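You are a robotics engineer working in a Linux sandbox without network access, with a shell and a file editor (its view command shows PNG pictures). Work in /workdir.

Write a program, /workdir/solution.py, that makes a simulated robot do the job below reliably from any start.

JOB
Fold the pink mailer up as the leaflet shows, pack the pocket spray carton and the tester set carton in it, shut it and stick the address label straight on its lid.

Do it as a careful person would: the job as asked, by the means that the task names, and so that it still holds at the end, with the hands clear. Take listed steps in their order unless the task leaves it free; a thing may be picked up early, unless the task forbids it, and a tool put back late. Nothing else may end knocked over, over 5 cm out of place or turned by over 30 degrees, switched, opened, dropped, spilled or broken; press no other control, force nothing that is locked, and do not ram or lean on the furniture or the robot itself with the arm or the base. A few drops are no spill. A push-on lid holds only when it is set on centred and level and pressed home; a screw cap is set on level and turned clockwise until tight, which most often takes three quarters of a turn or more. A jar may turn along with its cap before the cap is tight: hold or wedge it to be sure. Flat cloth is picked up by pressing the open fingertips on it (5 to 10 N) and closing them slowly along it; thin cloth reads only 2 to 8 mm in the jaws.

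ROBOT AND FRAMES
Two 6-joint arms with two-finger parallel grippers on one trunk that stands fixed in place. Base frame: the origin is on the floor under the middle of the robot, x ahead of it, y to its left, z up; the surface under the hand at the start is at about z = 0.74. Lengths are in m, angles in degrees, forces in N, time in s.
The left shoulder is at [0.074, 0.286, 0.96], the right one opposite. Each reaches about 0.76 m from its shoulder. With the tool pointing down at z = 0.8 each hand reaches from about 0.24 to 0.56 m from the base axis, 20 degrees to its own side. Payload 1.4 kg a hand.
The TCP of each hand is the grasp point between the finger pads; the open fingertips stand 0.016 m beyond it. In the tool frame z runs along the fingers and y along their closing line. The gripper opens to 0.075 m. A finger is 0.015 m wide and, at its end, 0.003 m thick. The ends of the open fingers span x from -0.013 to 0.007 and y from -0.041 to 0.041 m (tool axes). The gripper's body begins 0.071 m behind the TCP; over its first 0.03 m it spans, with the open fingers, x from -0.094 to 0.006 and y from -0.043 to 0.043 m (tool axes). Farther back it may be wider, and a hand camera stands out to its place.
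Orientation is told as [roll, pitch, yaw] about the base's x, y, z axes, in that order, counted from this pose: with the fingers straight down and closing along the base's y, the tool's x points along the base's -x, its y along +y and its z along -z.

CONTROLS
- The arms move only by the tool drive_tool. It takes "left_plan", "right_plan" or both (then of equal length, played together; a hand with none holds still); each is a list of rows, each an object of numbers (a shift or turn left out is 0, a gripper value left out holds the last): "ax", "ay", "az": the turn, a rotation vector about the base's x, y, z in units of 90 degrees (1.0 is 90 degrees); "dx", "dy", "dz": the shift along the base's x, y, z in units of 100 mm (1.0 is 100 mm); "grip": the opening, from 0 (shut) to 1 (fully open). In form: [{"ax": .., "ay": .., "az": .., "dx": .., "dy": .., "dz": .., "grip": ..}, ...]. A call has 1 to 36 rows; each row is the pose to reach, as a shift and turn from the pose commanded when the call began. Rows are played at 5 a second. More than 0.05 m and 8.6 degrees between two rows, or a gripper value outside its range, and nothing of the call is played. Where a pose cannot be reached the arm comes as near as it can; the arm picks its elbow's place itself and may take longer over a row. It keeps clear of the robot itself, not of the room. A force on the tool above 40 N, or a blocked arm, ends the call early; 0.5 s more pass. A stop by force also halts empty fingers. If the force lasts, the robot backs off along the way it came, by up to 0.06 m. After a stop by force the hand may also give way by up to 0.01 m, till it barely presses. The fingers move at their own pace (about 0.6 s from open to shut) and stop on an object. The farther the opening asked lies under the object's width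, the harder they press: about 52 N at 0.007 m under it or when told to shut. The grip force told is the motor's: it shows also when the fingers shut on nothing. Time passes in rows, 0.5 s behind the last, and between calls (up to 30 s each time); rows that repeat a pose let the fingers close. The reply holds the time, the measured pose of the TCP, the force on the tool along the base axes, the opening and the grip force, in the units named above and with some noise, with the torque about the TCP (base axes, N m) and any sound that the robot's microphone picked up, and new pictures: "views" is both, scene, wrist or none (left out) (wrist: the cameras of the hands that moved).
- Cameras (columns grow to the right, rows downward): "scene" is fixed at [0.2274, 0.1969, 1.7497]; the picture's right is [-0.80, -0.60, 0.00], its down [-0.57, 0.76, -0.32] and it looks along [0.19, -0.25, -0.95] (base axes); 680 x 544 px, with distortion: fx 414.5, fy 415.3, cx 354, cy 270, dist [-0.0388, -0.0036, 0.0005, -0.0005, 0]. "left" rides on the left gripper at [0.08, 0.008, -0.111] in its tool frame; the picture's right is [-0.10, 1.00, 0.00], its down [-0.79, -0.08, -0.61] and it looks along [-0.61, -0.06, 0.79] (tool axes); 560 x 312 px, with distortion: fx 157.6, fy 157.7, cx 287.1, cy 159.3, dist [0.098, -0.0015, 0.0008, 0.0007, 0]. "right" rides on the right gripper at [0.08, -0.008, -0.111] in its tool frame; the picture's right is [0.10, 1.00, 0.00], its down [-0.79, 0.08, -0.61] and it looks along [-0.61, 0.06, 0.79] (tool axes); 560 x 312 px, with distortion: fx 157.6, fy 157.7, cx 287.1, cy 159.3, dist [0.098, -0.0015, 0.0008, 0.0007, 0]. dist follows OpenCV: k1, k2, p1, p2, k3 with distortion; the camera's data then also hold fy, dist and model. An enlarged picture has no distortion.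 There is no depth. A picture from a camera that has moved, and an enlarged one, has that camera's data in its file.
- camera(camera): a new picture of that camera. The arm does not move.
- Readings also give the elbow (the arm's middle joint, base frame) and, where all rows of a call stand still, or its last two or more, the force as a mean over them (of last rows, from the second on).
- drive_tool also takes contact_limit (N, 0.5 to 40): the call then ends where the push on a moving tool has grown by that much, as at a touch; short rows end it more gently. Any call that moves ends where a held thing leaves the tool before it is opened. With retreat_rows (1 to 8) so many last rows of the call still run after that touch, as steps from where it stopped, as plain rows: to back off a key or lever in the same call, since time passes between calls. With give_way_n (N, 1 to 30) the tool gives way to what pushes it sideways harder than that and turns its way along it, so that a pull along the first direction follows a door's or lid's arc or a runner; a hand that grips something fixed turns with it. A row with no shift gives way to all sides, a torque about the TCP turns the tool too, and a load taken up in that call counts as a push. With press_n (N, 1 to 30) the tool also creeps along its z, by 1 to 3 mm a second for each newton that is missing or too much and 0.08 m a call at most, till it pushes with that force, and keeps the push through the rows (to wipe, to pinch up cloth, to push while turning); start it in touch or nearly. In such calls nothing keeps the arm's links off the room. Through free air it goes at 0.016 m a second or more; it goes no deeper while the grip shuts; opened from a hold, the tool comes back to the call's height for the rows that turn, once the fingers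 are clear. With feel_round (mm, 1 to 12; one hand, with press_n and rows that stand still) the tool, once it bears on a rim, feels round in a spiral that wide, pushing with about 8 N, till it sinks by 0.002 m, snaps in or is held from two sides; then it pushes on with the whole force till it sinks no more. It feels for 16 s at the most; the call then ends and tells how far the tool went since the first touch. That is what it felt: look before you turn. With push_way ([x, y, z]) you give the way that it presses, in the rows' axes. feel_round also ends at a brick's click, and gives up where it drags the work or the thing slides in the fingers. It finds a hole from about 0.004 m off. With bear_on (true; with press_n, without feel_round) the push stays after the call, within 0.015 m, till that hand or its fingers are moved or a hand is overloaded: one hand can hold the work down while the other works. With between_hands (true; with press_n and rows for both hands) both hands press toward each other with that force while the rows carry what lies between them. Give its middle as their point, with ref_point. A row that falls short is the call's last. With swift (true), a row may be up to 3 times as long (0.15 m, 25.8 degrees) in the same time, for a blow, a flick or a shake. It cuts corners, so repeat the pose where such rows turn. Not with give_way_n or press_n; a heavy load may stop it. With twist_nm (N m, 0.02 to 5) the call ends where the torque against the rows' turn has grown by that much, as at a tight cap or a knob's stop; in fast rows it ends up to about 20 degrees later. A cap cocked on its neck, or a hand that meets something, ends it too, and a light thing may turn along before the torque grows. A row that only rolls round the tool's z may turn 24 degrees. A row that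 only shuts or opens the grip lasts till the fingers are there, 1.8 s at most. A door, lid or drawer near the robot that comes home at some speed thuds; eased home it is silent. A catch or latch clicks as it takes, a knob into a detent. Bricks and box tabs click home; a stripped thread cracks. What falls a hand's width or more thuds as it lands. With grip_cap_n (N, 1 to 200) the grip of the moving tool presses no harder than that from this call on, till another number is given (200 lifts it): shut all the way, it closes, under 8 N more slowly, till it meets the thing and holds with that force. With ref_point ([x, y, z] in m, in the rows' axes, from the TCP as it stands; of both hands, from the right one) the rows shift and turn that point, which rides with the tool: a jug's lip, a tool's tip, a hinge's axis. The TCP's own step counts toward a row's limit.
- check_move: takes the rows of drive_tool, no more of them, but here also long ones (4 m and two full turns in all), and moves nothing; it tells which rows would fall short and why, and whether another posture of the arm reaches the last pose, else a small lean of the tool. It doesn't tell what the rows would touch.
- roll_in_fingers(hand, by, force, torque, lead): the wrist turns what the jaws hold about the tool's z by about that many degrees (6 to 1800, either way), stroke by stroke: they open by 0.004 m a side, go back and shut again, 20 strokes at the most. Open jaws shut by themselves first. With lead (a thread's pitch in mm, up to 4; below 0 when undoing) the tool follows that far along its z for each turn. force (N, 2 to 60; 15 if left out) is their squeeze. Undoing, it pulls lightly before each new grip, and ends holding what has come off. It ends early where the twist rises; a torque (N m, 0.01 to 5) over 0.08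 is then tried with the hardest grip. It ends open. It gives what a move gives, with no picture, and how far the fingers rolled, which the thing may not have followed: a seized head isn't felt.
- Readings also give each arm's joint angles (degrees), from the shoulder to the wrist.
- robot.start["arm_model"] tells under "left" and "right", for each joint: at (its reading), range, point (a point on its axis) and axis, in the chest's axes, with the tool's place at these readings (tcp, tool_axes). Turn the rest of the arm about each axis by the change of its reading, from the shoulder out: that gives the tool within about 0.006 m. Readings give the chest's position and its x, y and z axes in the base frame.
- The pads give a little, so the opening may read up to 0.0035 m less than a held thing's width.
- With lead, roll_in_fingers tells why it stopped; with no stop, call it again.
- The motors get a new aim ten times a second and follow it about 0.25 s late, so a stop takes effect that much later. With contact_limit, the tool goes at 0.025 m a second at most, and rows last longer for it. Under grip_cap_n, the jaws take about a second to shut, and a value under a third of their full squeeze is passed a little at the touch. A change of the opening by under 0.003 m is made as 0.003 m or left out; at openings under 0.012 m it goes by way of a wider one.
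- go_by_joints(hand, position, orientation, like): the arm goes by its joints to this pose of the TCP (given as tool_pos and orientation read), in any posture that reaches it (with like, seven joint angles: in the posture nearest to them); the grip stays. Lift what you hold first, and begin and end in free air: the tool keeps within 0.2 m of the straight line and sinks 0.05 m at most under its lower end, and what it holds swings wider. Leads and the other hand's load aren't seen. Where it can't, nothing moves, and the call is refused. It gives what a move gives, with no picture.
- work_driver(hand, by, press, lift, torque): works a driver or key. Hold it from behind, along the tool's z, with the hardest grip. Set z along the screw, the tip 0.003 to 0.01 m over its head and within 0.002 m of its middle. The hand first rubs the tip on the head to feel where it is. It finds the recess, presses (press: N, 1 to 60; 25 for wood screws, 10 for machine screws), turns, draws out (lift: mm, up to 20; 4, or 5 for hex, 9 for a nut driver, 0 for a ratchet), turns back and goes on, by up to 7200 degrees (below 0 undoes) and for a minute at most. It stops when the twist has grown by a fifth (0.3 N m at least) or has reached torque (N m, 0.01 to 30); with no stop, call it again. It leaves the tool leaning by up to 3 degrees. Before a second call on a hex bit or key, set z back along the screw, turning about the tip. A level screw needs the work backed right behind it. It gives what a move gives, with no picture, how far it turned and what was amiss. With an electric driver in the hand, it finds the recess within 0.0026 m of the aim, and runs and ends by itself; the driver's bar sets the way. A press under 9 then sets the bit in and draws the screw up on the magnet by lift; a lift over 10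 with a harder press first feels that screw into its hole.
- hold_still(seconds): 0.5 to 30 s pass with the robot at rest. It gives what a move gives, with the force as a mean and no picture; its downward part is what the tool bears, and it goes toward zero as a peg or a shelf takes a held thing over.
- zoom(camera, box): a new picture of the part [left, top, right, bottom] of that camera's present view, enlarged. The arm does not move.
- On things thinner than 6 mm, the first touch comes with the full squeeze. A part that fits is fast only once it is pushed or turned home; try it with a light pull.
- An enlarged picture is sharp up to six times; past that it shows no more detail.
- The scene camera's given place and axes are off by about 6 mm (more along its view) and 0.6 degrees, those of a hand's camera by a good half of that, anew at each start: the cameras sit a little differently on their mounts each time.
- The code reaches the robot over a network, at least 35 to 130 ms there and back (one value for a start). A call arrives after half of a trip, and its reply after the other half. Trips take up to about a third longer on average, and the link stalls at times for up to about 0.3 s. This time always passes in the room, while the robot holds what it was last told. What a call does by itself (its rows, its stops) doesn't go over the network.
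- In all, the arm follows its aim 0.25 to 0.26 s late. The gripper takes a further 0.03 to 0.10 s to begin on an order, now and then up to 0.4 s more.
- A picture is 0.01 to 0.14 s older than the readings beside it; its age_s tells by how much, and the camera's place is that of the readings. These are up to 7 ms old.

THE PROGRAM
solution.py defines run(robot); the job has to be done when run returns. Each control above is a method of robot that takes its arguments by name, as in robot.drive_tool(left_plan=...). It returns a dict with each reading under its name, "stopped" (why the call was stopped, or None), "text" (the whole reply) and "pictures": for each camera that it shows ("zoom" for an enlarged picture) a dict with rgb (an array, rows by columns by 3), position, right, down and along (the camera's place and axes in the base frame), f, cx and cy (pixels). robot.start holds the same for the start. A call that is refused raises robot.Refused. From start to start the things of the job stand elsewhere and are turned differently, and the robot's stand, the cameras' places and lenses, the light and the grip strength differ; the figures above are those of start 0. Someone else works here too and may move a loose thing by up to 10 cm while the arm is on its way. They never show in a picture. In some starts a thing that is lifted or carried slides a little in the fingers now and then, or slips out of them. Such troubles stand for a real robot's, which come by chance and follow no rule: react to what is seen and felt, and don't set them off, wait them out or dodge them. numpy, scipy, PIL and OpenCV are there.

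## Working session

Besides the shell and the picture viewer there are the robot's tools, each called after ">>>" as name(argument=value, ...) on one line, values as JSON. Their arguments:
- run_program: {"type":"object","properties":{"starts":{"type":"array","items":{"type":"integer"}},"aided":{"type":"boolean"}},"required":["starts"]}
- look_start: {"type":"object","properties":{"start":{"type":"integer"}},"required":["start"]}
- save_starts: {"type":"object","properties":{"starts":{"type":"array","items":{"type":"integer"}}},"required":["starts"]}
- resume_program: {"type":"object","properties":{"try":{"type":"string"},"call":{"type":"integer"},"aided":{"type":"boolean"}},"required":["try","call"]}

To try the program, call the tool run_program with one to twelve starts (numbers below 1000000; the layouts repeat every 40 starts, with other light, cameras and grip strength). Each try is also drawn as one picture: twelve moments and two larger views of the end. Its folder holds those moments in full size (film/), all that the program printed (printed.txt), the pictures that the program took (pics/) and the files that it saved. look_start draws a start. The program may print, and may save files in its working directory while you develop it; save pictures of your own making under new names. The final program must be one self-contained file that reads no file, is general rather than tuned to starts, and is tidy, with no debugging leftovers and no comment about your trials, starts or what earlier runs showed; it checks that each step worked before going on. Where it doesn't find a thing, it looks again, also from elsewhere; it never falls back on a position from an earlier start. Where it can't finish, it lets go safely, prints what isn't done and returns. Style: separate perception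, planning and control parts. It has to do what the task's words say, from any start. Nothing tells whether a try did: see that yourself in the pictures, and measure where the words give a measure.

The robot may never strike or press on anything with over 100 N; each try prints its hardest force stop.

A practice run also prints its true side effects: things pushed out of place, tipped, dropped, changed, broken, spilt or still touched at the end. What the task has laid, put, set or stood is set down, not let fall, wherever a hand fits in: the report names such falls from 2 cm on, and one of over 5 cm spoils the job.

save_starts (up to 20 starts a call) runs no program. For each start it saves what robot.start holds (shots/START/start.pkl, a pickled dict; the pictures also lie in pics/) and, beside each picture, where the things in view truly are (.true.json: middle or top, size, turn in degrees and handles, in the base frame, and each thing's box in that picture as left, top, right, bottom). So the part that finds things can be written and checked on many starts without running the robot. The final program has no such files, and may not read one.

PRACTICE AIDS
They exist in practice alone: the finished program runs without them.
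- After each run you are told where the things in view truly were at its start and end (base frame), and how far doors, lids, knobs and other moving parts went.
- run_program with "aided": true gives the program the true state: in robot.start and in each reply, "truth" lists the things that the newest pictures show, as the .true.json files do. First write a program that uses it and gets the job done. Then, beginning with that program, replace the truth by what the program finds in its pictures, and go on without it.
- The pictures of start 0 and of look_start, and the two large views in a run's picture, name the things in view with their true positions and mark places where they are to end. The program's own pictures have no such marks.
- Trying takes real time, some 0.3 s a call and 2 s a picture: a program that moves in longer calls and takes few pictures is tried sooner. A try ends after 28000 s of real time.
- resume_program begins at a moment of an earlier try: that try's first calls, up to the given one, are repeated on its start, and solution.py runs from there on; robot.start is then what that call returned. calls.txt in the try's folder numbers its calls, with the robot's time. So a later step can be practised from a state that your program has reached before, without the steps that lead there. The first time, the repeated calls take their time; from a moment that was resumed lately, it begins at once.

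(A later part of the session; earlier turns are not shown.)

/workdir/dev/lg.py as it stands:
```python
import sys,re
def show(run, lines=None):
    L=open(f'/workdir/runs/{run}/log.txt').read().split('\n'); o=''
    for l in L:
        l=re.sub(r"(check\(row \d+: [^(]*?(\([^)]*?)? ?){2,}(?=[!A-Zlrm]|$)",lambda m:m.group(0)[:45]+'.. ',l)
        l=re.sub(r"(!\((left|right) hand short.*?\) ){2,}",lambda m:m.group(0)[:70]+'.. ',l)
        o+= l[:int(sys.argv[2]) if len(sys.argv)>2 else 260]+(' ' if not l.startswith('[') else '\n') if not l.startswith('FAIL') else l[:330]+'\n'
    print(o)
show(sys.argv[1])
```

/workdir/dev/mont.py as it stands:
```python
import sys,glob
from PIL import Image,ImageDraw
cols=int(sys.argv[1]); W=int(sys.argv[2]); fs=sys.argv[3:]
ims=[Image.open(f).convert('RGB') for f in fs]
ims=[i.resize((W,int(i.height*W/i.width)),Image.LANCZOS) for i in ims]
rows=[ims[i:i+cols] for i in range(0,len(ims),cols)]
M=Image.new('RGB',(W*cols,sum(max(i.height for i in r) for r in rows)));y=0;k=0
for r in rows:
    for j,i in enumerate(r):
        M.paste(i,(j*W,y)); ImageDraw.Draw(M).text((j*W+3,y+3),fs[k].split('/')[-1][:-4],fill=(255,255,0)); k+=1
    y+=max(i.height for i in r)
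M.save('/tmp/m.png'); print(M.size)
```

>>> run_program(starts=[80,81,82,83,84,85,87,88], aided=true)

```text
start 80: the program ran to its end; ended at 1345 s after 592 calls; force stops 0; side effects: none; picture: runs/183_start80/film.png
truly, at the start (base frame, m): pink mailer middle [0.38, -0.168, 0.741], turned 91.0 degrees; pocket spray carton middle [0.27, 0.19, 0.749], turned -132.0 degrees; pink mailer inside top [0.376, -0.168, 0.742], turned 91.0 degrees; tester set carton middle [0.451, 0.222, 0.748], turned 76.0 degrees; address label middle [0.459, -0.388, 0.815], turned -117.0 degrees; pink mailer back wall middle [0.299, -0.169, 0.741], turned to -0.0 degrees (shut 90.0, open 0.0); pink mailer lid middle [0.22, -0.17, 0.741], turned to -0.0 degrees (shut 90.0, open 0.0); pink mailer right back ear middle [0.3, -0.062, 0.741], turned to 0.0 degrees (shut 90.0, open 0.0); pink mailer right lid wing middle [0.218, -0.071, 0.741], turned to 0.0 degrees (shut 90.0, open 0.0); pink mailer left back ear middle [0.302, -0.275, 0.741], turned to 0.0 degrees (shut 90.0, open 0.0); pink mailer left lid wing middle [0.221, -0.268, 0.741], turned to 0.0 degrees (shut 90.0, open 0.0); pink mailer right outer wall middle [0.379, -0.051, 0.741], turned to -0.0 degrees (shut 90.0, open 0.0); pink mailer tuck flap middle [0.145, -0.171, 0.741], turned to -0.0 degrees (shut 90.0, open 0.0); pink mailer right inner wall middle [0.378, 0.012, 0.741], turned to -0.0 degrees (shut 90.0, open 0.0); pink mailer left outer wall middle [0.381, -0.284, 0.741], turned to -0.0 degrees (shut 90.0, open 0.0); pink mailer right wall top middle [0.378, -0.019, 0.741], turned to -0.0 degrees (shut 90.0, open 0.0)
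truly, at the end (base frame, m): pink mailer middle [0.389, -0.001, 0.741], turned -93.0 degrees; address label middle [0.4, -0.014, 0.8], turned -94.0 degrees; pink mailer left wall top middle [0.394, 0.083, 0.8], turned to 84.2 degrees (shut 90.0, open 0.0)
truly, parts that move: pink mailer back wall turns from 90 (shut) to 0 (open) degrees: -0 at the start, -0.2 to 138.1 on the way, 91 at the end; pink mailer lid turns from 90 (shut) to 0 (open) degrees: -0 at the start, -14.3 to 91.5 on the way, 91.5 at the end; pink mailer right back ear turns from 90 (shut) to 0 (open) degrees: 0 at the start, -4.4 to 145.4 on the way, 89.5 at the end; pink mailer right lid wing turns from 90 (shut) to 0 (open) degrees: 0 at the start, -0.6 to 164.2 on the way, 97.3 at the end; pink mailer left back ear turns from 90 (shut) to 0 (open) degrees: 0 at the start, -4.4 to 144.3 on the way, 89.5 at the end; pink mailer left lid wing turns from 90 (shut) to 0 (open) degrees: 0 at the start, -0.5 to 168.5 on the way, 99.9 at the end; pink mailer right outer wall turns from 90 (shut) to 0 (open) degrees: -0 at the start, -0 to 90.4 on the way, 89.6 at the end; pink mailer tuck flap turns from 90 (shut) to 0 (open) degrees: -0 at the start, -2.2 to 115.1 on the way, 88.1 at the end
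END t=1345 i+84 i-95 t+95 t-84 sp(-6,12,-178)z11 te(-6,9,2)z29 la(12,12,-1)z60

start 81: the program ran to its end; ended at 1242 s after 582 calls; force stops 0; side effects: none; picture: runs/183_start81/film.png
truly, at the start (base frame, m): pink mailer middle [0.49, -0.077, 0.741], turned -66.0 degrees; pocket spray carton middle [0.435, 0.255, 0.749], turned 137.0 degrees; pink mailer inside top [0.493, -0.076, 0.742], turned -66.0 degrees; tester set carton middle [0.613, 0.194, 0.748], turned -76.0 degrees; address label middle [0.49, -0.405, 0.815], turned -56.0 degrees; pink mailer left front ear middle [0.374, -0.013, 0.741], turned to -0.0 degrees (shut 90.0, open 0.0); pink mailer front wall middle [0.417, -0.11, 0.741], turned to 0.0 degrees (shut 90.0, open 0.0); pink mailer left inner wall middle [0.416, 0.087, 0.741], turned to -0.0 degrees (shut 90.0, open 0.0); pink mailer left wall top middle [0.429, 0.058, 0.741], turned to -0.0 degrees (shut 90.0, open 0.0); pink mailer right front ear middle [0.462, -0.207, 0.741], turned to -0.0 degrees (shut 90.0, open 0.0); pink mailer left outer wall middle [0.442, 0.029, 0.741], turned to -0.0 degrees (shut 90.0, open 0.0); pink mailer right outer wall middle [0.538, -0.183, 0.741], turned to -0.0 degrees (shut 90.0, open 0.0); pink mailer left back ear middle [0.518, 0.052, 0.741], turned to 0.0 degrees (shut 90.0, open 0.0); pink mailer right wall top middle [0.551, -0.213, 0.741], turned to -0.0 degrees (shut 90.0, open 0.0); label feeder middle [0.526, -0.381, 0.777], turned -56.0 degrees; pink mailer right inner wall middle [0.564, -0.241, 0.741], turned to -0.0 degrees (shut 90.0, open 0.0)
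truly, at the end (base frame, m): pink mailer inside top [0.389, -0.091, 0.742], turned -91.0 degrees; address label middle [0.387, -0.112, 0.799], turned -91.0 degrees; label feeder middle [0.526, -0.381, 0.777], turned -56.0 degrees; pink mailer right wall top middle [0.384, -0.175, 0.8], turned to 87.3 degrees (shut 90.0, open 0.0); pink mailer right front ear middle [0.355, -0.175, 0.769], turned to 89.4 degrees (shut 90.0, open 0.0); pink mailer right outer wall middle [0.384, -0.178, 0.771], turned to 89.5 degrees (shut 90.0, open 0.0); pink mailer right inner wall middle [0.384, -0.172, 0.772], turned to 92.0 degrees (shut 90.0, open 0.0); pink mailer right lid wing middle [0.385, -0.165, 0.776], turned to 97.3 degrees (shut 90.0, open 0.0); pink mailer lid middle [0.385, -0.091, 0.798], turned to 91.4 degrees (shut 90.0, open 0.0); pink mailer front wall middle [0.334, -0.09, 0.77], turned to 89.3 degrees (shut 90.0, open 0.0); pink mailer tuck flap middle [0.336, -0.09, 0.769], turned to 88.1 degrees (shut 90.0, open 0.0)
truly, parts that move: pink mailer left front ear turns from 90 (shut) to 0 (open) degrees: -0 at the start, -10.6 to 136.9 on the way, 89.4 at the end; pink mailer front wall turns from 90 (shut) to 0 (open) degrees: 0 at the start, 0 to 141.3 on the way, 89.3 at the end; pink mailer left inner wall turns from 90 (shut) to 0 (open) degrees: -0 at the start, -0 to 106.8 on the way, 83.9 at the end; pink mailer left wall top turns from 90 (shut) to 0 (open) degrees: -0 at the start, -0.1 to 95.6 on the way, 95.4 at the end; pink mailer right front ear turns from 90 (shut) to 0 (open) degrees: -0 at the start, -10.6 to 136.2 on the way, 89.4 at the end; pink mailer left outer wall turns from 90 (shut) to 0 (open) degrees: -0 at the start, -0.5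 to 89.8 on the way, 89.6 at the end; pink mailer right outer wall turns from 90 (shut) to 0 (open) degrees: -0 at the start, -0 to 89.9 on the way, 89.5 at the end; pink mailer left back ear turns from 90 (shut) to 0 (open) degrees: 0 at the start, -3.9 to 144.2 on the way, 89.5 at the end
END t=1242 i-84 t-95 sp(-6,18,179)z11 te(-5,10,-0)z29 la(21,2,-0)z59

start 82: the program ran to its end; ended at 1239 s after 574 calls; force stops 0; side effects: none; picture: runs/183_start82/film.png
truly, at the start (base frame, m): pink mailer middle [0.455, -0.029, 0.741], turned -131.0 degrees; pocket spray carton middle [0.349, 0.158, 0.749], turned 20.0 degrees; pink mailer inside top [0.458, -0.031, 0.742], turned -131.0 degrees; tester set carton middle [0.463, 0.245, 0.748], turned -15.0 degrees; address label middle [0.382, -0.293, 0.815], turned -103.0 degrees; pink mailer left front ear middle [0.464, 0.104, 0.741], turned to -0.0 degrees (shut 90.0, open 0.0); pink mailer front wall middle [0.394, 0.024, 0.741], turned to 0.0 degrees (shut 90.0, open 0.0); pink mailer right front ear middle [0.325, -0.058, 0.741], turned to -0.0 degrees (shut 90.0, open 0.0); pink mailer left outer wall middle [0.531, 0.06, 0.741], turned to -0.0 degrees (shut 90.0, open 0.0); pink mailer right inner wall middle [0.337, -0.165, 0.741], turned to -0.0 degrees (shut 90.0, open 0.0); pink mailer right wall top middle [0.358, -0.141, 0.741], turned to -0.0 degrees (shut 90.0, open 0.0); pink mailer left wall top middle [0.551, 0.084, 0.741], turned to -0.0 degrees (shut 90.0, open 0.0); pink mailer right outer wall middle [0.378, -0.117, 0.741], turned to -0.0 degrees (shut 90.0, open 0.0); pink mailer left inner wall middle [0.572, 0.108, 0.741], turned to -0.0 degrees (shut 90.0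, open 0.0); pink mailer right back ear middle [0.445, -0.161, 0.741], turned to 0.0 degrees (shut 90.0, open 0.0); pink mailer left back ear middle [0.584, 0.001, 0.741], turned to 0.0 degrees (shut 90.0, open 0.0)
truly, at the end (base frame, m): pink mailer middle [0.397, 0.005, 0.741], turned -92.0 degrees; address label middle [0.398, -0.015, 0.799], turned -93.0 degrees; label feeder middle [0.424, -0.303, 0.777], turned -103.0 degrees; pink mailer left wall top middle [0.4, 0.089, 0.8], turned to 84.6 degrees (shut 90.0, open 0.0)
truly, parts that move: pink mailer left front ear turns from 90 (shut) to 0 (open) degrees: -0 at the start, -23.6 to 137.6 on the way, 89.4 at the end; pink mailer front wall turns from 90 (shut) to 0 (open) degrees: 0 at the start, 0 to 146.1 on the way, 89.3 at the end; pink mailer right front ear turns from 90 (shut) to 0 (open) degrees: -0 at the start, -23.6 to 140 on the way, 89.4 at the end; pink mailer left outer wall turns from 90 (shut) to 0 (open) degrees: -0 at the start, -0 to 90.2 on the way, 89.5 at the end; pink mailer right inner wall turns from 90 (shut) to 0 (open) degrees: -0 at the start, -0 to 109.7 on the way, 84 at the end; pink mailer right wall top turns from 90 (shut) to 0 (open) degrees: -0 at the start, -0 to 95.6 on the way, 95.2 at the end; pink mailer left wall top turns from 90 (shut) to 0 (open) degrees: -0 at the start, -0.1 to 98.2 on the way, 84.6 at the end; pink mailer right outer wall turns from 90 (shut) to 0 (open) degrees: -0 at the start, -0.1 to 90 on the way, 89.6 at the end
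END t=1238 i+84 i-95 t+95 t-85 sp(-3,15,-1)z11 te(-4,6,1)z29 la(20,2,-1)z59

start 83: the program ran to its end; ended at 1169 s after 557 calls; force stops 0; side effects: none; picture: runs/183_start83/film.png
truly, at the start (base frame, m): pink mailer middle [0.496, -0.137, 0.741], turned -1.0 degrees; pocket spray carton middle [0.385, 0.206, 0.749], turned 97.0 degrees; pink mailer inside top [0.496, -0.133, 0.742], turned -1.0 degrees; tester set carton middle [0.631, 0.233, 0.748], turned -146.0 degrees; address label middle [0.431, -0.392, 0.815], turned -121.0 degrees; pink mailer left lid wing middle [0.4, 0.025, 0.741], turned to 0.0 degrees (shut 90.0, open 0.0); pink mailer left inner wall middle [0.316, -0.134, 0.741], turned to -0.0 degrees (shut 90.0, open 0.0); pink mailer left wall top middle [0.347, -0.135, 0.741], turned to -0.0 degrees (shut 90.0, open 0.0); pink mailer left back ear middle [0.39, -0.057, 0.741], turned to 0.0 degrees (shut 90.0, open 0.0); pink mailer left outer wall middle [0.379, -0.135, 0.741], turned to -0.0 degrees (shut 90.0, open 0.0); pink mailer tuck flap middle [0.499, 0.098, 0.741], turned to -0.0 degrees (shut 90.0, open 0.0); pink mailer left front ear middle [0.388, -0.214, 0.741], turned to -0.0 degrees (shut 90.0, open 0.0); pink mailer lid middle [0.498, 0.022, 0.741], turned to -0.0 degrees (shut 90.0, open 0.0); pink mailer back wall middle [0.497, -0.057, 0.741], turned to -0.0 degrees (shut 90.0, open 0.0); pink mailer front wall middle [0.494, -0.217, 0.741], turned to 0.0 degrees (shut 90.0, open 0.0); pink mailer right lid wing middle [0.597, 0.021, 0.741], turned to 0.0 degrees (shut 90.0, open 0.0)
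truly, at the end (base frame, m): pink mailer middle [0.399, 0.012, 0.741], turned -91.0 degrees; address label middle [0.404, -0.009, 0.799], turned -90.0 degrees; label feeder middle [0.468, -0.414, 0.777], turned -121.0 degrees
truly, parts that move: pink mailer left lid wing turns from 90 (shut) to 0 (open) degrees: 0 at the start, -0.1 to 166.5 on the way, 98.5 at the end; pink mailer left inner wall turns from 90 (shut) to 0 (open) degrees: -0 at the start, -0 to 110.3 on the way, 95 at the end; pink mailer left wall top turns from 90 (shut) to 0 (open) degrees: -0 at the start, -0.1 to 90.1 on the way, 84.3 at the end; pink mailer left back ear turns from 90 (shut) to 0 (open) degrees: 0 at the start, -3.9 to 143.5 on the way, 89.5 at the end; pink mailer left outer wall turns from 90 (shut) to 0 (open) degrees: -0 at the start, -0.4 to 90 on the way, 89.6 at the end; pink mailer tuck flap turns from 90 (shut) to 0 (open) degrees: -0 at the start, -3.2 to 114.9 on the way, 88.1 at the end; pink mailer left front ear turns from 90 (shut) to 0 (open) degrees: -0 at the start, -13.6 to 141 on the way, 89.4 at the end; pink mailer lid turns from 90 (shut) to 0 (open) degrees: -0 at the start, -12.7 to 91.5 on the way, 91.5 at the end
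END t=1169 i+84 i-95 t+95 t-84 sp(-3,9,180)z11 te(-4,8,-179)z29 la(21,5,1)z59

start 84: the program ran to its end; ended at 79 s after 50 calls; force stops 0; side effects: none; picture: runs/183_start84/film.png
truly, at the start (base frame, m): pink mailer middle [0.289, 0.006, 0.741], turned -83.0 degrees; pocket spray carton middle [0.242, 0.289, 0.749], turned -132.0 degrees; pink mailer inside top [0.293, 0.006, 0.742], turned -83.0 degrees; tester set carton middle [0.52, 0.275, 0.748], turned 1.0 degrees; address label middle [0.23, -0.312, 0.815], turned -67.0 degrees; pink mailer right outer wall middle [0.303, -0.11, 0.741], turned to -0.0 degrees (shut 90.0, open 0.0); pink mailer right back ear middle [0.38, -0.09, 0.741], turned to 0.0 degrees (shut 90.0, open 0.0); pink mailer right wall top middle [0.307, -0.142, 0.741], turned to -0.0 degrees (shut 90.0, open 0.0); pink mailer right inner wall middle [0.311, -0.173, 0.741], turned to -0.0 degrees (shut 90.0, open 0.0); pink mailer right front ear middle [0.224, -0.11, 0.741], turned to -0.0 degrees (shut 90.0, open 0.0); pink mailer back wall middle [0.369, 0.016, 0.741], turned to -0.0 degrees (shut 90.0, open 0.0); pink mailer front wall middle [0.209, -0.004, 0.741], turned to 0.0 degrees (shut 90.0, open 0.0); pink mailer right lid wing middle [0.46, -0.072, 0.741], turned to 0.0 degrees (shut 90.0, open 0.0); pink mailer left inner wall middle [0.266, 0.184, 0.741], turned to 0.0 degrees (shut 90.0, open 0.0); pink mailer left wall top middle [0.27, 0.153, 0.741], turned to -0.0 degrees (shut 90.0, open 0.0); pink mailer left back ear middle [0.354, 0.121, 0.741], turned to 0.0 degrees (shut 90.0, open 0.0)
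truly, at the end (base frame, m): pink mailer middle [0.289, 0.006, 0.741], turned -83.0 degrees; pocket spray carton middle [0.242, 0.289, 0.749], turned -132.0 degrees; pink mailer inside top [0.293, 0.006, 0.742], turned -83.0 degrees; tester set carton middle [0.52, 0.275, 0.748], turned 1.0 degrees; address label middle [0.23, -0.312, 0.815], turned -67.0 degrees; label feeder middle [0.27, -0.295, 0.777], turned -67.0 degrees; pink mailer right inner wall middle [0.311, -0.173, 0.741], turned to -0.0 degrees (shut 90.0, open 0.0); pink mailer right wall top middle [0.307, -0.142, 0.741], turned to -0.0 degrees (shut 90.0, open 0.0); pink mailer right outer wall middle [0.303, -0.11, 0.741], turned to -0.0 degrees (shut 90.0, open 0.0)
truly, parts that move: pink mailer right outer wall turns from 90 (shut) to 0 (open) degrees: -0 at the start, -0 to -0 on the way, -0 at the end; pink mailer right back ear turns from 90 (shut) to 0 (open) degrees: 0 at the start, 0 to 0 on the way, 0 at the end; pink mailer right wall top turns from 90 (shut) to 0 (open) degrees: -0 at the start, -0 to -0 on the way, -0 at the end; pink mailer right inner wall turns from 90 (shut) to 0 (open) degrees: -0 at the start, -0 to -0 on the way, -0 at the end; pink mailer right front ear turns from 90 (shut) to 0 (open) degrees: -0 at the start, -0 to -0 on the way, -0 at the end; pink mailer back wall turns from 90 (shut) to 0 (open) degrees: -0 at the start, -0 to -0 on the way, -0 at the end; pink mailer front wall turns from 90 (shut) to 0 (open) degrees: 0 at the start, 0 to 0 on the way, 0 at the end; pink mailer right lid wing turns from 90 (shut) to 0 (open) degrees: 0 at the start, 0 to 0 on the way, 0 at the end
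GAVE UP in step 1: the white thing is nowhere to be seen
END t=78 B-0 be+0 be-0 F0 fe+-0 fe--0 i+-0 i-0 L-0 o+-0 o--0 t+-0 t--0 T-0 sp(-287,-12,-49)z9 te(-239,262,84)z8 la(308,-97,16)z75

start 85: the program ran to its end; ended at 1181 s after 549 calls; force stops 0; side effects: none; picture: runs/183_start85/film.png
truly, at the start (base frame, m): pink mailer middle [0.341, 0.105, 0.741], turned 132.0 degrees; pocket spray carton middle [0.327, 0.306, 0.749], turned 28.0 degrees; pink mailer inside top [0.338, 0.103, 0.742], turned 132.0 degrees; tester set carton middle [0.528, 0.297, 0.748], turned -125.0 degrees; address label middle [0.356, -0.237, 0.815], turned -92.0 degrees; pink mailer left lid wing middle [0.287, -0.075, 0.741], turned to 0.0 degrees (shut 90.0, open 0.0); pink mailer lid middle [0.221, -0.001, 0.741], turned to -0.0 degrees (shut 90.0, open 0.0); pink mailer left back ear middle [0.353, -0.027, 0.741], turned to 0.0 degrees (shut 90.0, open 0.0); pink mailer back wall middle [0.28, 0.052, 0.741], turned to -0.0 degrees (shut 90.0, open 0.0); pink mailer tuck flap middle [0.165, -0.052, 0.741], turned to -0.0 degrees (shut 90.0, open 0.0); pink mailer left outer wall middle [0.418, 0.018, 0.741], turned to -0.0 degrees (shut 90.0, open 0.0); pink mailer right lid wing middle [0.155, 0.072, 0.741], turned to 0.0 degrees (shut 90.0, open 0.0); pink mailer left wall top middle [0.44, -0.006, 0.741], turned to -0.0 degrees (shut 90.0, open 0.0); pink mailer right back ear middle [0.211, 0.132, 0.741], turned to 0.0 degrees (shut 90.0, open 0.0); pink mailer right front ear middle [0.329, 0.237, 0.741], turned to -0.0 degrees (shut 90.0, open 0.0); pink mailer left inner wall middle [0.46, -0.029, 0.741], turned to -0.0 degrees (shut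 90.0, open 0.0)
truly, at the end (base frame, m): address label middle [0.4, -0.009, 0.799], turned -92.0 degrees; label feeder middle [0.399, -0.238, 0.777], turned -92.0 degrees; pink mailer left wall top middle [0.402, 0.097, 0.8], turned to 85.3 degrees (shut 90.0, open 0.0); pink mailer left front ear middle [0.373, 0.098, 0.769], turned to 89.4 degrees (shut 90.0, open 0.0); pink mailer left outer wall middle [0.402, 0.1, 0.771], turned to 89.5 degrees (shut 90.0, open 0.0)
truly, parts that move: pink mailer left lid wing turns from 90 (shut) to 0 (open) degrees: 0 at the start, 0 to 171.9 on the way, 102 at the end; pink mailer lid turns from 90 (shut) to 0 (open) degrees: -0 at the start, -13.6 to 91.5 on the way, 91.5 at the end; pink mailer left back ear turns from 90 (shut) to 0 (open) degrees: 0 at the start, -4.9 to 143.9 on the way, 89.5 at the end; pink mailer back wall turns from 90 (shut) to 0 (open) degrees: -0 at the start, -0.2 to 138.4 on the way, 91.1 at the end; pink mailer tuck flap turns from 90 (shut) to 0 (open) degrees: -0 at the start, -1.6 to 114.9 on the way, 88.1 at the end; pink mailer left outer wall turns from 90 (shut) to 0 (open) degrees: -0 at the start, -0.1 to 89.9 on the way, 89.5 at the end; pink mailer right lid wing turns from 90 (shut) to 0 (open) degrees: 0 at the start, 0 to 171.8 on the way, 101.8 at the end; pink mailer left wall top turns from 90 (shut) to 0 (open) degrees: -0 at the start, -0.3 to 99.2 on the way, 85.3 at the end
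END t=1180 t-85 sp(-3,10,-1)z11 te(-3,5,178)z29 la(22,-1,-1)z59

start 87: the program ran to its end; ended at 1141 s after 547 calls; force stops 0; side effects: none; picture: runs/183_start87/film.png
truly, at the start (base frame, m): pink mailer middle [0.374, 0.027, 0.741], turned -110.0 degrees; pocket spray carton middle [0.369, 0.295, 0.749], turned -34.0 degrees; pink mailer inside top [0.378, 0.025, 0.742], turned -110.0 degrees; tester set carton middle [0.517, 0.297, 0.748], turned -145.0 degrees; address label middle [0.433, -0.366, 0.815], turned -95.0 degrees; pink mailer right outer wall middle [0.335, -0.083, 0.741], turned to -0.0 degrees (shut 90.0, open 0.0); pink mailer right wall top middle [0.324, -0.114, 0.741], turned to -0.0 degrees (shut 90.0, open 0.0); pink mailer right inner wall middle [0.314, -0.143, 0.741], turned to -0.0 degrees (shut 90.0, open 0.0); pink mailer right front ear middle [0.264, -0.047, 0.741], turned to -0.0 degrees (shut 90.0, open 0.0); pink mailer left inner wall middle [0.434, 0.196, 0.741], turned to -0.0 degrees (shut 90.0, open 0.0); pink mailer right back ear middle [0.413, -0.1, 0.741], turned to 0.0 degrees (shut 90.0, open 0.0); pink mailer left wall top middle [0.424, 0.167, 0.741], turned to -0.0 degrees (shut 90.0, open 0.0); pink mailer left front ear middle [0.335, 0.153, 0.741], turned to -0.0 degrees (shut 90.0, open 0.0); pink mailer left outer wall middle [0.413, 0.136, 0.741], turned to -0.0 degrees (shut 90.0, open 0.0); pink mailer front wall middle [0.298, 0.053, 0.741], turned to 0.0 degrees (shut 90.0, open 0.0); pink mailer back wall middle [0.45, 0.0, 0.741], turned to -0.0 degrees (shut 90.0, open 0.0)
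truly, at the end (base frame, m): pink mailer middle [0.408, -0.006, 0.741], turned -92.0 degrees; address label middle [0.414, -0.026, 0.799], turned -89.0 degrees; label feeder middle [0.476, -0.369, 0.777], turned -95.0 degrees
truly, parts that move: pink mailer right outer wall turns from 90 (shut) to 0 (open) degrees: -0 at the start, -0 to 90.4 on the way, 89.6 at the end; pink mailer right wall top turns from 90 (shut) to 0 (open) degrees: -0 at the start, -0 to 95.5 on the way, 95 at the end; pink mailer right inner wall turns from 90 (shut) to 0 (open) degrees: -0 at the start, -0.1 to 110.5 on the way, 84.3 at the end; pink mailer right front ear turns from 90 (shut) to 0 (open) degrees: -0 at the start, -27 to 152.2 on the way, 89.4 at the end; pink mailer left inner wall turns from 90 (shut) to 0 (open) degrees: -0 at the start, -0 to 112.5 on the way, 96.2 at the end; pink mailer right back ear turns from 90 (shut) to 0 (open) degrees: 0 at the start, -3.7 to 143.5 on the way, 89.5 at the end; pink mailer left wall top turns from 90 (shut) to 0 (open) degrees: -0 at the start, -0 to 93.1 on the way, 83 at the end; pink mailer left front ear turns from 90 (shut) to 0 (open) degrees: -0 at the start, -27 to 138.3 on the way, 89.4 at the end
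END t=1140 i+84 i-96 t+95 t-83 sp(-1,11,0)z11 te(-5,2,-179)z29 la(20,7,3)z59

start 88: the program ran to its end; ended at 1251 s after 583 calls; force stops 0; side effects: none; picture: runs/183_start88/film.png
truly, at the start (base frame, m): pink mailer middle [0.373, -0.042, 0.741], turned -104.0 degrees; pocket spray carton middle [0.312, 0.27, 0.749], turned -3.0 degrees; pink mailer inside top [0.377, -0.043, 0.742], turned -104.0 degrees; tester set carton middle [0.465, 0.223, 0.748], turned -25.0 degrees; address label middle [0.395, -0.377, 0.815], turned -66.0 degrees; pink mailer right front ear middle [0.271, -0.127, 0.741], turned to -0.0 degrees (shut 90.0, open 0.0); pink mailer left front ear middle [0.321, 0.08, 0.741], turned to -0.0 degrees (shut 90.0, open 0.0); pink mailer right outer wall middle [0.345, -0.156, 0.741], turned to -0.0 degrees (shut 90.0, open 0.0); pink mailer right wall top middle [0.337, -0.187, 0.741], turned to -0.0 degrees (shut 90.0, open 0.0); pink mailer left wall top middle [0.408, 0.102, 0.741], turned to -0.0 degrees (shut 90.0, open 0.0); pink mailer left outer wall middle [0.4, 0.071, 0.741], turned to -0.0 degrees (shut 90.0, open 0.0); pink mailer right inner wall middle [0.33, -0.217, 0.741], turned to -0.0 degrees (shut 90.0, open 0.0); pink mailer left inner wall middle [0.415, 0.132, 0.741], turned to -0.0 degrees (shut 90.0, open 0.0); pink mailer front wall middle [0.295, -0.023, 0.741], turned to 0.0 degrees (shut 90.0, open 0.0); pink mailer right back ear middle [0.424, -0.165, 0.741], turned to 0.0 degrees (shut 90.0, open 0.0); pink mailer back wall middle [0.451, -0.062, 0.741], turned to -0.0 degrees (shut 90.0, open 0.0)
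truly, at the end (base frame, m): pink mailer middle [0.365, -0.025, 0.741], turned -85.0 degrees; address label middle [0.369, -0.045, 0.799], turned -85.0 degrees; label feeder middle [0.435, -0.36, 0.777], turned -66.0 degrees; pink mailer right wall top middle [0.372, -0.11, 0.8], turned to 88.2 degrees (shut 90.0, open 0.0); pink mailer right front ear middle [0.343, -0.112, 0.769], turned to 89.4 degrees (shut 90.0, open 0.0); pink mailer right outer wall middle [0.372, -0.112, 0.771], turned to 89.5 degrees (shut 90.0, open 0.0); pink mailer right inner wall middle [0.372, -0.106, 0.771], turned to 91.1 degrees (shut 90.0, open 0.0); pink mailer right lid wing middle [0.372, -0.099, 0.776], turned to 99.0 degrees (shut 90.0, open 0.0)
truly, parts that move: pink mailer right front ear turns from 90 (shut) to 0 (open) degrees: -0 at the start, -12.7 to 141.4 on the way, 89.4 at the end; pink mailer left front ear turns from 90 (shut) to 0 (open) degrees: -0 at the start, -12.7 to 135.9 on the way, 89.4 at the end; pink mailer right outer wall turns from 90 (shut) to 0 (open) degrees: -0 at the start, -0 to 90.2 on the way, 89.5 at the end; pink mailer right wall top turns from 90 (shut) to 0 (open) degrees: -0 at the start, -0 to 93.3 on the way, 88.2 at the end; pink mailer left wall top turns from 90 (shut) to 0 (open) degrees: -0 at the start, -0 to 99.5 on the way, 84.9 at the end; pink mailer left outer wall turns from 90 (shut) to 0 (open) degrees: -0 at the start, -0 to 90.4 on the way, 89.5 at the end; pink mailer right inner wall turns from 90 (shut) to 0 (open) degrees: -0 at the start, -0.1 to 109.5 on the way, 91.1 at the end; pink mailer left inner wall turns from 90 (shut) to 0 (open) degrees: -0 at the start, -0 to 114.2 on the way, 94.4 at the end
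FAIL fold_wing l: a wing does not stay in l<-0,-1,-1> m<1,-0,-0 w-20/20> L=9 T=-10 w-=20
END t=1251 i-94 t-85 sp(-0,10,2)z11 te(4,8,-178)z29 la(20,2,-0)z59
```

```bash
cd /workdir && python dev/lg.py 183_start80 200 | tail -12; python dev/lg.py 183_start84 400; ls runs/183_start84/pics | tail -32 | tr '\n' ' '; ls runs/183_start80/pics | grep png | tail -14 | tr '\n' ' '
```

```text
lock_side_wall l  [s15 392]
pack spray l<-5,-3,-1> sp<3,-4,-0> sp<2,0,0> L=4 [s16 418]
pack tester l<-7,-2,0> te<-5,-1,-1> MOVED te<-5,-2,-1> te<-1,-0,1>  [s17 447]
bring r tuck(390,0,-90) r<-0,-2,-0> MOVED r<1,-1,-0> T=-2 [s18 467]
fold_wing l l<-3,-2,-1> m<-5,-1,0 w-104/100> w-=100 [s19 482]
fold_wing r l<-4,-2,0> MOVED l<-6,-1,0> r<0,-2,0 w-110/100> m<1,-3,0 w+94/98> w+=98 [s20 517]
fold_tuck l m<-5,1,-0 T50/50> L=-1 T=50 [s21 530]
shut_lid l l<-4,-2,-0> m<-6,-1,0 L91/91 w-90/100> B=91 L=91 T=88 [s22 553]
take_label r<-0,-2,-0 w-90/100> la<6,-3,0>  [s23 565]
lay_label  [s24 572]
press_label la<2,-1,0> on(12,11,0) la<3,-1,0> on(12,12,0)  [s25 584]
END t=1345 i+84 i-95 t+95 t-84 sp(-6,12,-178)z11 te(-6,9,2)z29 la(12,12,-1)z60 {'name': 'address label', 'centre': [0.4, -0.014, 0.8], 'size': [0.06, 0.08, 0.0], 'yaw': -94.0, 'tilt': 3, 'foot_top_z': [0.798, 0.802]}  
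calibrate  GAVE UP in step 1: the white thing is nowhere to be seen END t=78 B-0 be+0 be-0 F0 fe+-0 fe--0 i+-0 i-0 L-0 o+-0 o--0 t+-0 t--0 T-0 sp(-287,-12,-49)z9 te(-239,262,84)z8 la(308,-97,16)z75 {'name': 'address label', 'centre': [0.23, -0.312, 0.815], 'size': [0.06, 0.08, 0.0], 'yaw': -67.0, 'tilt': 0, 'foot_top_z': [0.815, 0.816]}  
006_scene.json 006_scene.png 007_zoom.json 007_zoom.png 011_left.json 011_left.png 014_left.json 014_left.png 021_right.json 021_right.png 025_right.json 025_right.png 029_scene.json 029_scene.png 030_scene.json 030_scene.png 034_right.json 034_right.png 040_right.json 040_right.png 046_right.json 046_right.png 052_right.json 052_right.png 058_left.json 058_left.png 059_right.json 059_right.png 060_scene.json 060_scene.png 061_zoom.json 061_zoom.png 591_right.png 592_scene.png 595_right.png 598_right.png 600_right.png 603_right.png 605_zoom.png 610_right.png 613_right.png 620_right.png 625_left.png 626_right.png 627_scene.png 628_zoom.png 
```

```bash
cd /workdir && cat src/c_see.py | sed -n 1,330p
```

```text
# ============================================================== perception: pictures

GREEN, PINK, GREY = vec(-0.24, -0.16), vec(0.30, 0.04), vec(0, 0)
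TABLE_LIGHT = 4.3


def hues(rgb, gains=1.0):
    """Redness, blueness and lightness as logarithms, and red less green."""
    soft = cv2.GaussianBlur(np.asarray(rgb, np.float32), (0, 0), 0.7)
    red, green, blue = np.moveaxis((soft + 5) * np.float32(gains), 2, 0)
    return np.log(red / green), np.log(blue / green), np.log((red + green + blue) / 3), red - green


def white_balance(rgb):
    """Gains that bring the green table, the pink blank and grey things to their usual colours."""
    redness, blueness, light, _ = hues(rgb)
    casts = np.arange(-0.4, 0.41, 0.01)
    score = 0
    for hue in (GREEN, PINK, GREY):
        counts = np.histogram2d(redness.ravel(), blueness.ravel(), casts + hue[:, None])[0]
        score = score + np.log(cv2.GaussianBlur(counts, (0, 0), 2) + 3)
    red, blue = casts[list(np.unravel_index(score.argmax(), score.shape))] + GREEN
    table = np.hypot(redness - red, blueness - blue) < 0.07
    if not table.any():
        return np.ones(3)
    red, blue, bright = (np.median(image[table]) for image in (redness, blueness, light))
    return np.exp(TABLE_LIGHT - bright + vec(GREEN[0] - red, 0, GREEN[1] - blue))


class View:
    """A picture, the place of its camera and the colours that tell things apart."""

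    def __init__(self, picture, gains):
        self.rgb = np.asarray(picture['rgb'])
        axes = np.stack([picture['right'], picture['down'], picture['along']], 1)
        self.told = pose(vec(*picture['position']) * 1000, Rotation.from_matrix(axes).as_matrix())
        self.frame = self.told
        self.focal = vec(picture['f'], picture.get('fy', picture['f']))
        self.centre = vec(picture['cx'], picture['cy'])
        self.distortion = picture.get('dist')
        self.hand = self.reading = self.gap = None
        redness, blueness, self.light, self.flush = hues(self.rgb, gains)
        violet = blueness > 0.1 + 0.6 * redness
        plain = (redness > -0.13) & (redness < 0.15)
        paper = cv2.morphologyEx(np.uint8(plain & (self.light > 4.75)), cv2.MORPH_CLOSE, np.ones((7, 7))) > 0
        self.colours = {
            'green': (redness < -0.13) & (blueness < -0.03) & (self.light > 3.3),
            'pink': (redness > 0.17) & (blueness > -0.22) & ~violet & (self.light > 3.3),
            'purple': (redness > 0.1) & violet & (self.light > 3.8),
            'orange': (redness > 0.25) & (blueness < -0.35) & (self.light > 3.8),
            'white': plain & paper,
            'dim': ~paper & (self.light < 4.6),
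            'dark': plain & ~paper & (self.light < 4.6)}
        self.clear = np.ones(self.light.shape, np.uint8)

    def project(self, points, frame=None):
        local = apply(inverse(self.frame if frame is None else frame), points)
        x, y = np.moveaxis(local[..., :2] / np.maximum(local[..., 2:], 5), -1, 0)
        if self.distortion is not None:
            k1, k2, p1, p2 = self.distortion[:4]
            r2 = np.minimum(x * x + y * y, 6)
            scale = 1 + k1 * r2 + k2 * r2 * r2
            x, y = (x * scale + 2 * p1 * x * y + p2 * (r2 + 2 * x * x),
                    y * scale + p1 * (r2 + 2 * y * y) + 2 * p2 * x * y)
        return np.stack([x, y], -1) * self.focal + self.centre

    def depth(self, points):
        return (points - self.frame[:3, 3]) @ self.frame[:3, 2]

    def box_round(self, points, border=6):
        pixels = self.project(points)
        size = vec(*self.light.shape[::-1])
        return [*np.clip(pixels.min(0) - border, 0, size - 20),
                *np.clip(pixels.max(0) + border, 20, size)]

    def cover(self, polygons):
        """The pixels that polygons in the room cover."""
        mask = np.zeros(self.light.shape, np.uint8)
        for polygon in polygons:
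            if self.depth(polygon).max() > 20:
                cv2.fillPoly(mask, [np.round(self.project(polygon) * 8).astype(np.int32)], 1, shift=3)
        return mask

    def hide_behind(self, centres, radii):
        """Leave out what these balls hide."""
        ahead = self.depth(centres) > radii
        rays = centres[ahead] - self.frame[:3, 3]
        first = np.cross(rays, self.frame[:3, 0])
        axes = np.stack([first, np.cross(rays, first)], 1)
        axes *= radii[ahead, None, None] / np.linalg.norm(axes, axis=2, keepdims=True)
        self.clear &= 1 - self.cover(centres[ahead, None] + arc((0, 0), 1.1, 0, 324, 10) @ axes)

    def background(self, colour):
        """Where there is surely no thing of this colour."""
        others = {'white': ('pink', 'dim'), 'pink': ('white',)}.get(colour, ('pink',))
        return np.any([self.colours[other] for other in ('green', *others)], 0)

    def votes(self, colour):
        return (np.float32(self.colours[colour]) - self.background(colour)) * self.clear

    def read(self, image, points):
        """The image's values at points in the room; zero where they are out of sight."""
        return sample(image, self.project(points)) * (self.depth(points) > 20)


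def sample(image, pixels):
    pixels = np.asarray(pixels, np.float32)
    if not pixels.size:
        return pixels[..., 0]
    grid = pixels.reshape(-1, 1, 2) if pixels.ndim < 3 else pixels
    return cv2.remap(np.float32(image), grid, None, cv2.INTER_LINEAR).reshape(pixels.shape[:-1])


def level_grid(low, high, cell, height):
    """Points on a level plane, x down the rows and y along the columns."""
    return np.stack(np.meshgrid(np.arange(low[0], high[0], cell), np.arange(low[1], high[1], cell),
                                [height], indexing='ij'), -1)[:, :, 0]


def nudge(values, centre=vec(0, 0, 0)):
    """A small rigid motion: three shifts, then three turns about a centre."""
    return pose(values[:3]) @ about(centre, values[3:6])


def flat_shift(values):
    return pose((values[0], values[1], 0), turn((0, 0, values[2])))


def solve(misfit, start, spread, scale=np.inf, rounds=3):
    """Robust least squares with a Gaussian prior. Gives the values and their information."""
    values = np.array(start, float)
    weights = np.asarray(spread, float) ** -2
    for _ in range(rounds):
        errors = misfit(values)
        slopes = np.stack([(misfit(values + step) - errors) / 0.02
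                           for step in np.eye(len(values)) * 0.02], 1)
        trusted = slopes.T / (1 + (errors / scale) ** 2)
        information = trusted @ slopes + np.diag(weights)
        values -= np.linalg.solve(information, trusted @ errors + weights * values)
    return values, information


# ============================================================== perception: things

CELL = 4.0
WORK_AREA = vec(130, -620), vec(780, 520)


class Face:
    """A flat polygon with points along its edges and all over it."""

    def __init__(self, outline):
        self.outline = outline = np.array(outline, float)
        self.edge, self.ways = along_edges(outline, 4)
        self.middle = outline.mean(0)
        axes = np.linalg.svd(outline - self.middle)[2]
        self.axes, self.normal = axes[:2], axes[2]
        self.hull = ConvexHull((outline - self.middle) @ self.axes.T).equations
        size = abs(outline - self.middle).max() * 1.5
        grid = self.middle + level_grid((-size, -size), (size, size), CELL, 0).reshape(-1, 3) @ axes
        self.spots = grid[self.holds(grid)]

    def holds(self, points):
        flat = (points - self.middle) @ self.axes.T
        return (flat @ self.hull[:, :2].T + self.hull[:, 2] < 0).all(1)

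    def hides(self, eye, points):
        here, there = (eye - self.middle) @ self.normal, (points - self.middle) @ self.normal
        crossing = eye + (points - eye) * (here / (here - there + 1e-9))[:, None]
        return (there * np.sign(here) < -CARD) & self.holds(crossing)


class Shape:
    """What a thing looks like: faces of one colour, which folds may move."""

    def __init__(self, colour, outlines, thickness=0.0, frames=None):
        self.colour, self.thickness = colour, thickness
        self.faces = {name: Face(outline) for name, outline in outlines.items()}
        self.frames = frames or (lambda base, folds: dict.fromkeys(outlines, base))

    @classmethod
    def slab(cls, colour, size):
        top = np.array([(-1, -1, 1), (1, -1, 1), (1, 1, 1), (-1, 1, 1)]) * size * (0.5, 0.5, 1)
        outlines = {'top': top}
        for k in range(4 if size[2] else 0):
            outlines[k] = [top[k - 1], top[k], top[k] * (1, 1, 0), top[k - 1] * (1, 1, 0)]
        return cls(colour, outlines)

    def points(self, part, base, folds):
        return np.vstack([apply(frame, getattr(self.faces[name], part))
                          for name, frame in self.frames(base, folds).items()])

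    def silhouette(self, view, frames):
        return view.cover(apply(frames[name], face.edge) for name, face in self.faces.items())


MAILER = Shape('pink', {name: panel.outline for name, panel in PANELS.items()}, CARD, panel_frames)
SHAPES = {'spray': Shape.slab('purple', CARTONS['spray']), 'tester': Shape.slab('orange', CARTONS['tester']),
          'label': Shape.slab('white', vec(*LABEL, 0))}


def around(base, reach):
    return base[:2, 3] - reach, base[:2, 3] + reach


def search(views, shape, yaws, area=WORK_AREA, height=TABLE, folds={}):
    """Rough pose of a level thing by the votes of its colour, and how well it matches (up to 1)."""
    spots = shape.points('spots', np.eye(4), folds)
    weights = np.ones(len(spots))
    if np.ptp(spots[:, 2]) < 20:
        near = level_grid(spots.min(0) - 30, spots.max(0) + 30, CELL, spots[:, 2].max()).reshape(-1, 3)
        halo = near[abs(cKDTree(spots[:, :2]).query(near[:, :2])[0] - 16) < 8]
        spots, weights = np.vstack([spots, halo]), np.append(weights, [-0.5] * len(halo))
    levels = np.round(spots[:, 2] / 9) * 9
    half = int(np.linalg.norm(spots[:, :2], axis=1).max() / CELL) + 2
    charts = {}
    for level in np.unique(levels):
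        grid = level_grid(area[0] - half * CELL, area[1] + half * CELL, CELL, height + level)
        votes = np.float32([view.read(view.votes(shape.colour), grid) for view in views])
        charts[level] = votes.sum(0) / np.maximum(abs(votes).sum(0), 1)
    best = (None, -np.inf)
    for yaw in yaws:
        cells = np.round((spots @ turn((0, 0, yaw)).T)[:, :2] / CELL).astype(int) + half
        scores = 0
        for level, chart in charts.items():
            template = np.zeros((2 * half + 1,) * 2, np.float32)
            np.add.at(template, tuple(cells[levels == level].T), weights[levels == level])
            scores = scores + cv2.matchTemplate(chart, template, cv2.TM_CCORR) / abs(weights).sum()
        if scores.max() > best[1]:
            place = area[0] + CELL * np.array(np.unravel_index(scores.argmax(), scores.shape))
            best = (pose((*place, height), turn((0, 0, yaw))), scores.max())
    return best


def agreement(views, shape, base, folds={}):
    """How far the colours that are seen bear out a pose, from -1 to 1; near 0 if few are seen."""
    spots = shape.points('spots', base, folds)
    votes = np.array([view.read(view.votes(shape.colour), spots) for view in views])
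    return votes.sum() / max(abs(votes).sum(), len(spots) / 6)


def explained(views, shape, base, folds):
    """The pixels of the thing's colour that a pose accounts for, less those of others that it covers."""
    return sum((view.votes(shape.colour) * shape.silhouette(view, shape.frames(base, folds))).sum() for view in views)


def edge_normals(view, points, ways):
    pixels = view.project(points)
    normals = (view.project(points + ways) - pixels)[:, ::-1] * (1, -1)
    return pixels, normals / (np.linalg.norm(normals, axis=1, keepdims=True) + 1e-9)


def strongest_step(steps, allowed, offsets):
    """Place and size of the best step along each search line, near ones preferred."""
    score = steps * allowed * (1 - 0.3 * abs(offsets) / offsets[-1])
    line = np.arange(len(steps))
    best = np.clip(score.argmax(1), 1, len(offsets) - 2)
    before, at, after = (steps[line, best + k] for k in (-1, 0, 1))
    fine = np.clip(0.5 * (before - after) / np.minimum(before - 2 * at + after, -1e-6), -1, 1)
    return offsets[best] + fine * (offsets[1] - offsets[0]), score[line, best]


def match_outline(view, shape, frames, reach):
    """Where the outline really lies, within `reach` mm: for each face its points, pixels, normals."""
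    mask, matches = shape.silhouette(view, frames), {}
    contrast = np.exp(view.light) if shape.colour == 'white' else view.flush
    own, other = view.colours[shape.colour], view.background(shape.colour) * view.clear
    for name, face in shape.faces.items():
        points = apply(frames[name], face.edge)
        pixels, normals = edge_normals(view, points, face.ways @ frames[name][:3, :3].T)
        outward = sample(mask, pixels - 2.5 * normals) - sample(mask, pixels + 2.5 * normals)
        used = (abs(outward) > 0.9) & (view.read(view.clear, points) > 0.99)
        if not used.any():
            continue
        points, pixels, normals = points[used], pixels[used], (normals * np.sign(outward)[:, None])[used]
        span = int(np.clip(reach * view.focal[0] / np.median(view.depth(points)), 3, 60))
        offsets = np.arange(-span - 3, span + 3.1, 0.5)
        lines = pixels[:, None] + normals[:, None] * offsets[:, None]
        values = sample(contrast, lines)
        allowed = (sample(own, lines)[:, :-12] > 0.5) & (sample(other, lines)[:, 12:] > 0.5)
        shift, size = strongest_step(values[:, 4:-8] - values[:, 8:-4], allowed, offsets[6:-6])
        outer = np.sign(dot(view.project(points + frames[name][:3, :3] @ face.normal) - pixels, normals))
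        local = face.edge[used] + outer[:, None] * face.normal * shape.thickness / 2
        found = size > 6
        if found.any():
            matches[name] = (local[found], (pixels + normals * shift[:, None])[found], normals[found])
    return matches


def fit_outline(views, shape, model, spread, reach):
    """Fit the values for which `model` gives a pose and folds.

    Gives the values, their information and the number of outline points that agree."""
    values, information, agreed = np.zeros(len(spread)), None, 0
    for part in (1, 0.75, 0.5, 0.3, 0.15, 0.1):
        frames = shape.frames(*model(values))
        matches = [(view, name, *match) for view in views
                   for name, match in match_outline(view, shape, frames, reach * part).items()]
        if sum(len(match[2]) for match in matches) < 12:
            return values, information, 0

        def misfit(trial):
            frames = shape.frames(*model(trial))
            return np.concatenate([dot(view.project(apply(frames[name], local)) - pixels, normals)
                                   for view, name, local, pixels, normals in matches])

        scale = max(0.7, np.median(abs(misfit(values))) * 1.5, 3 * part)
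        values, information = solve(misfit, values, spread, scale, rounds=2)
        agreed = int((abs(misfit(values)) < 1.5).sum())
    return values, information, agreed


def refine(views, shape, base, folds={}, loose={}, reach=14):
    """A closer pose of a thing, its folds with the `loose` ones fitted, and the points that agree."""
    def model(values):
        return base @ flat_shift(values), {**folds, **{
            name: folds.get(name, 0) + change for name, change in zip(loose, values[3:])}}

    values, _, agreed = fit_outline(views, shape, model, [reach / 4, reach / 4, reach / 8, *loose.values()], reach)
    return *model(values), agreed


def refine_with_height(view, shape, place):
    """The pose of a thing as a hand's camera just above it has it, with the hand's own errors."""
    def model(values):
        return place @ pose(UP * values[3]) @ flat_shift(values), {}

    values, _, agreed = fit_outline([view], shape, model, (4, 4, 2, 4), 14)
```

```bash
cd /workdir && python dev/mont.py 3 1300 runs/183_start84/pics/{029_scene,021_right,025_right,034_right,040_right,046_right}.png; cp /tmp/m.png /tmp/m1.png; python dev/mont.py 3 1300 runs/183_start80/pics/{600_right,603_right,605_zoom,610_right,620_right,628_zoom}.png; cp /tmp/m.png /tmp/m2.png
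```

```text
(3900, 1764)
(3900, 2082)
```

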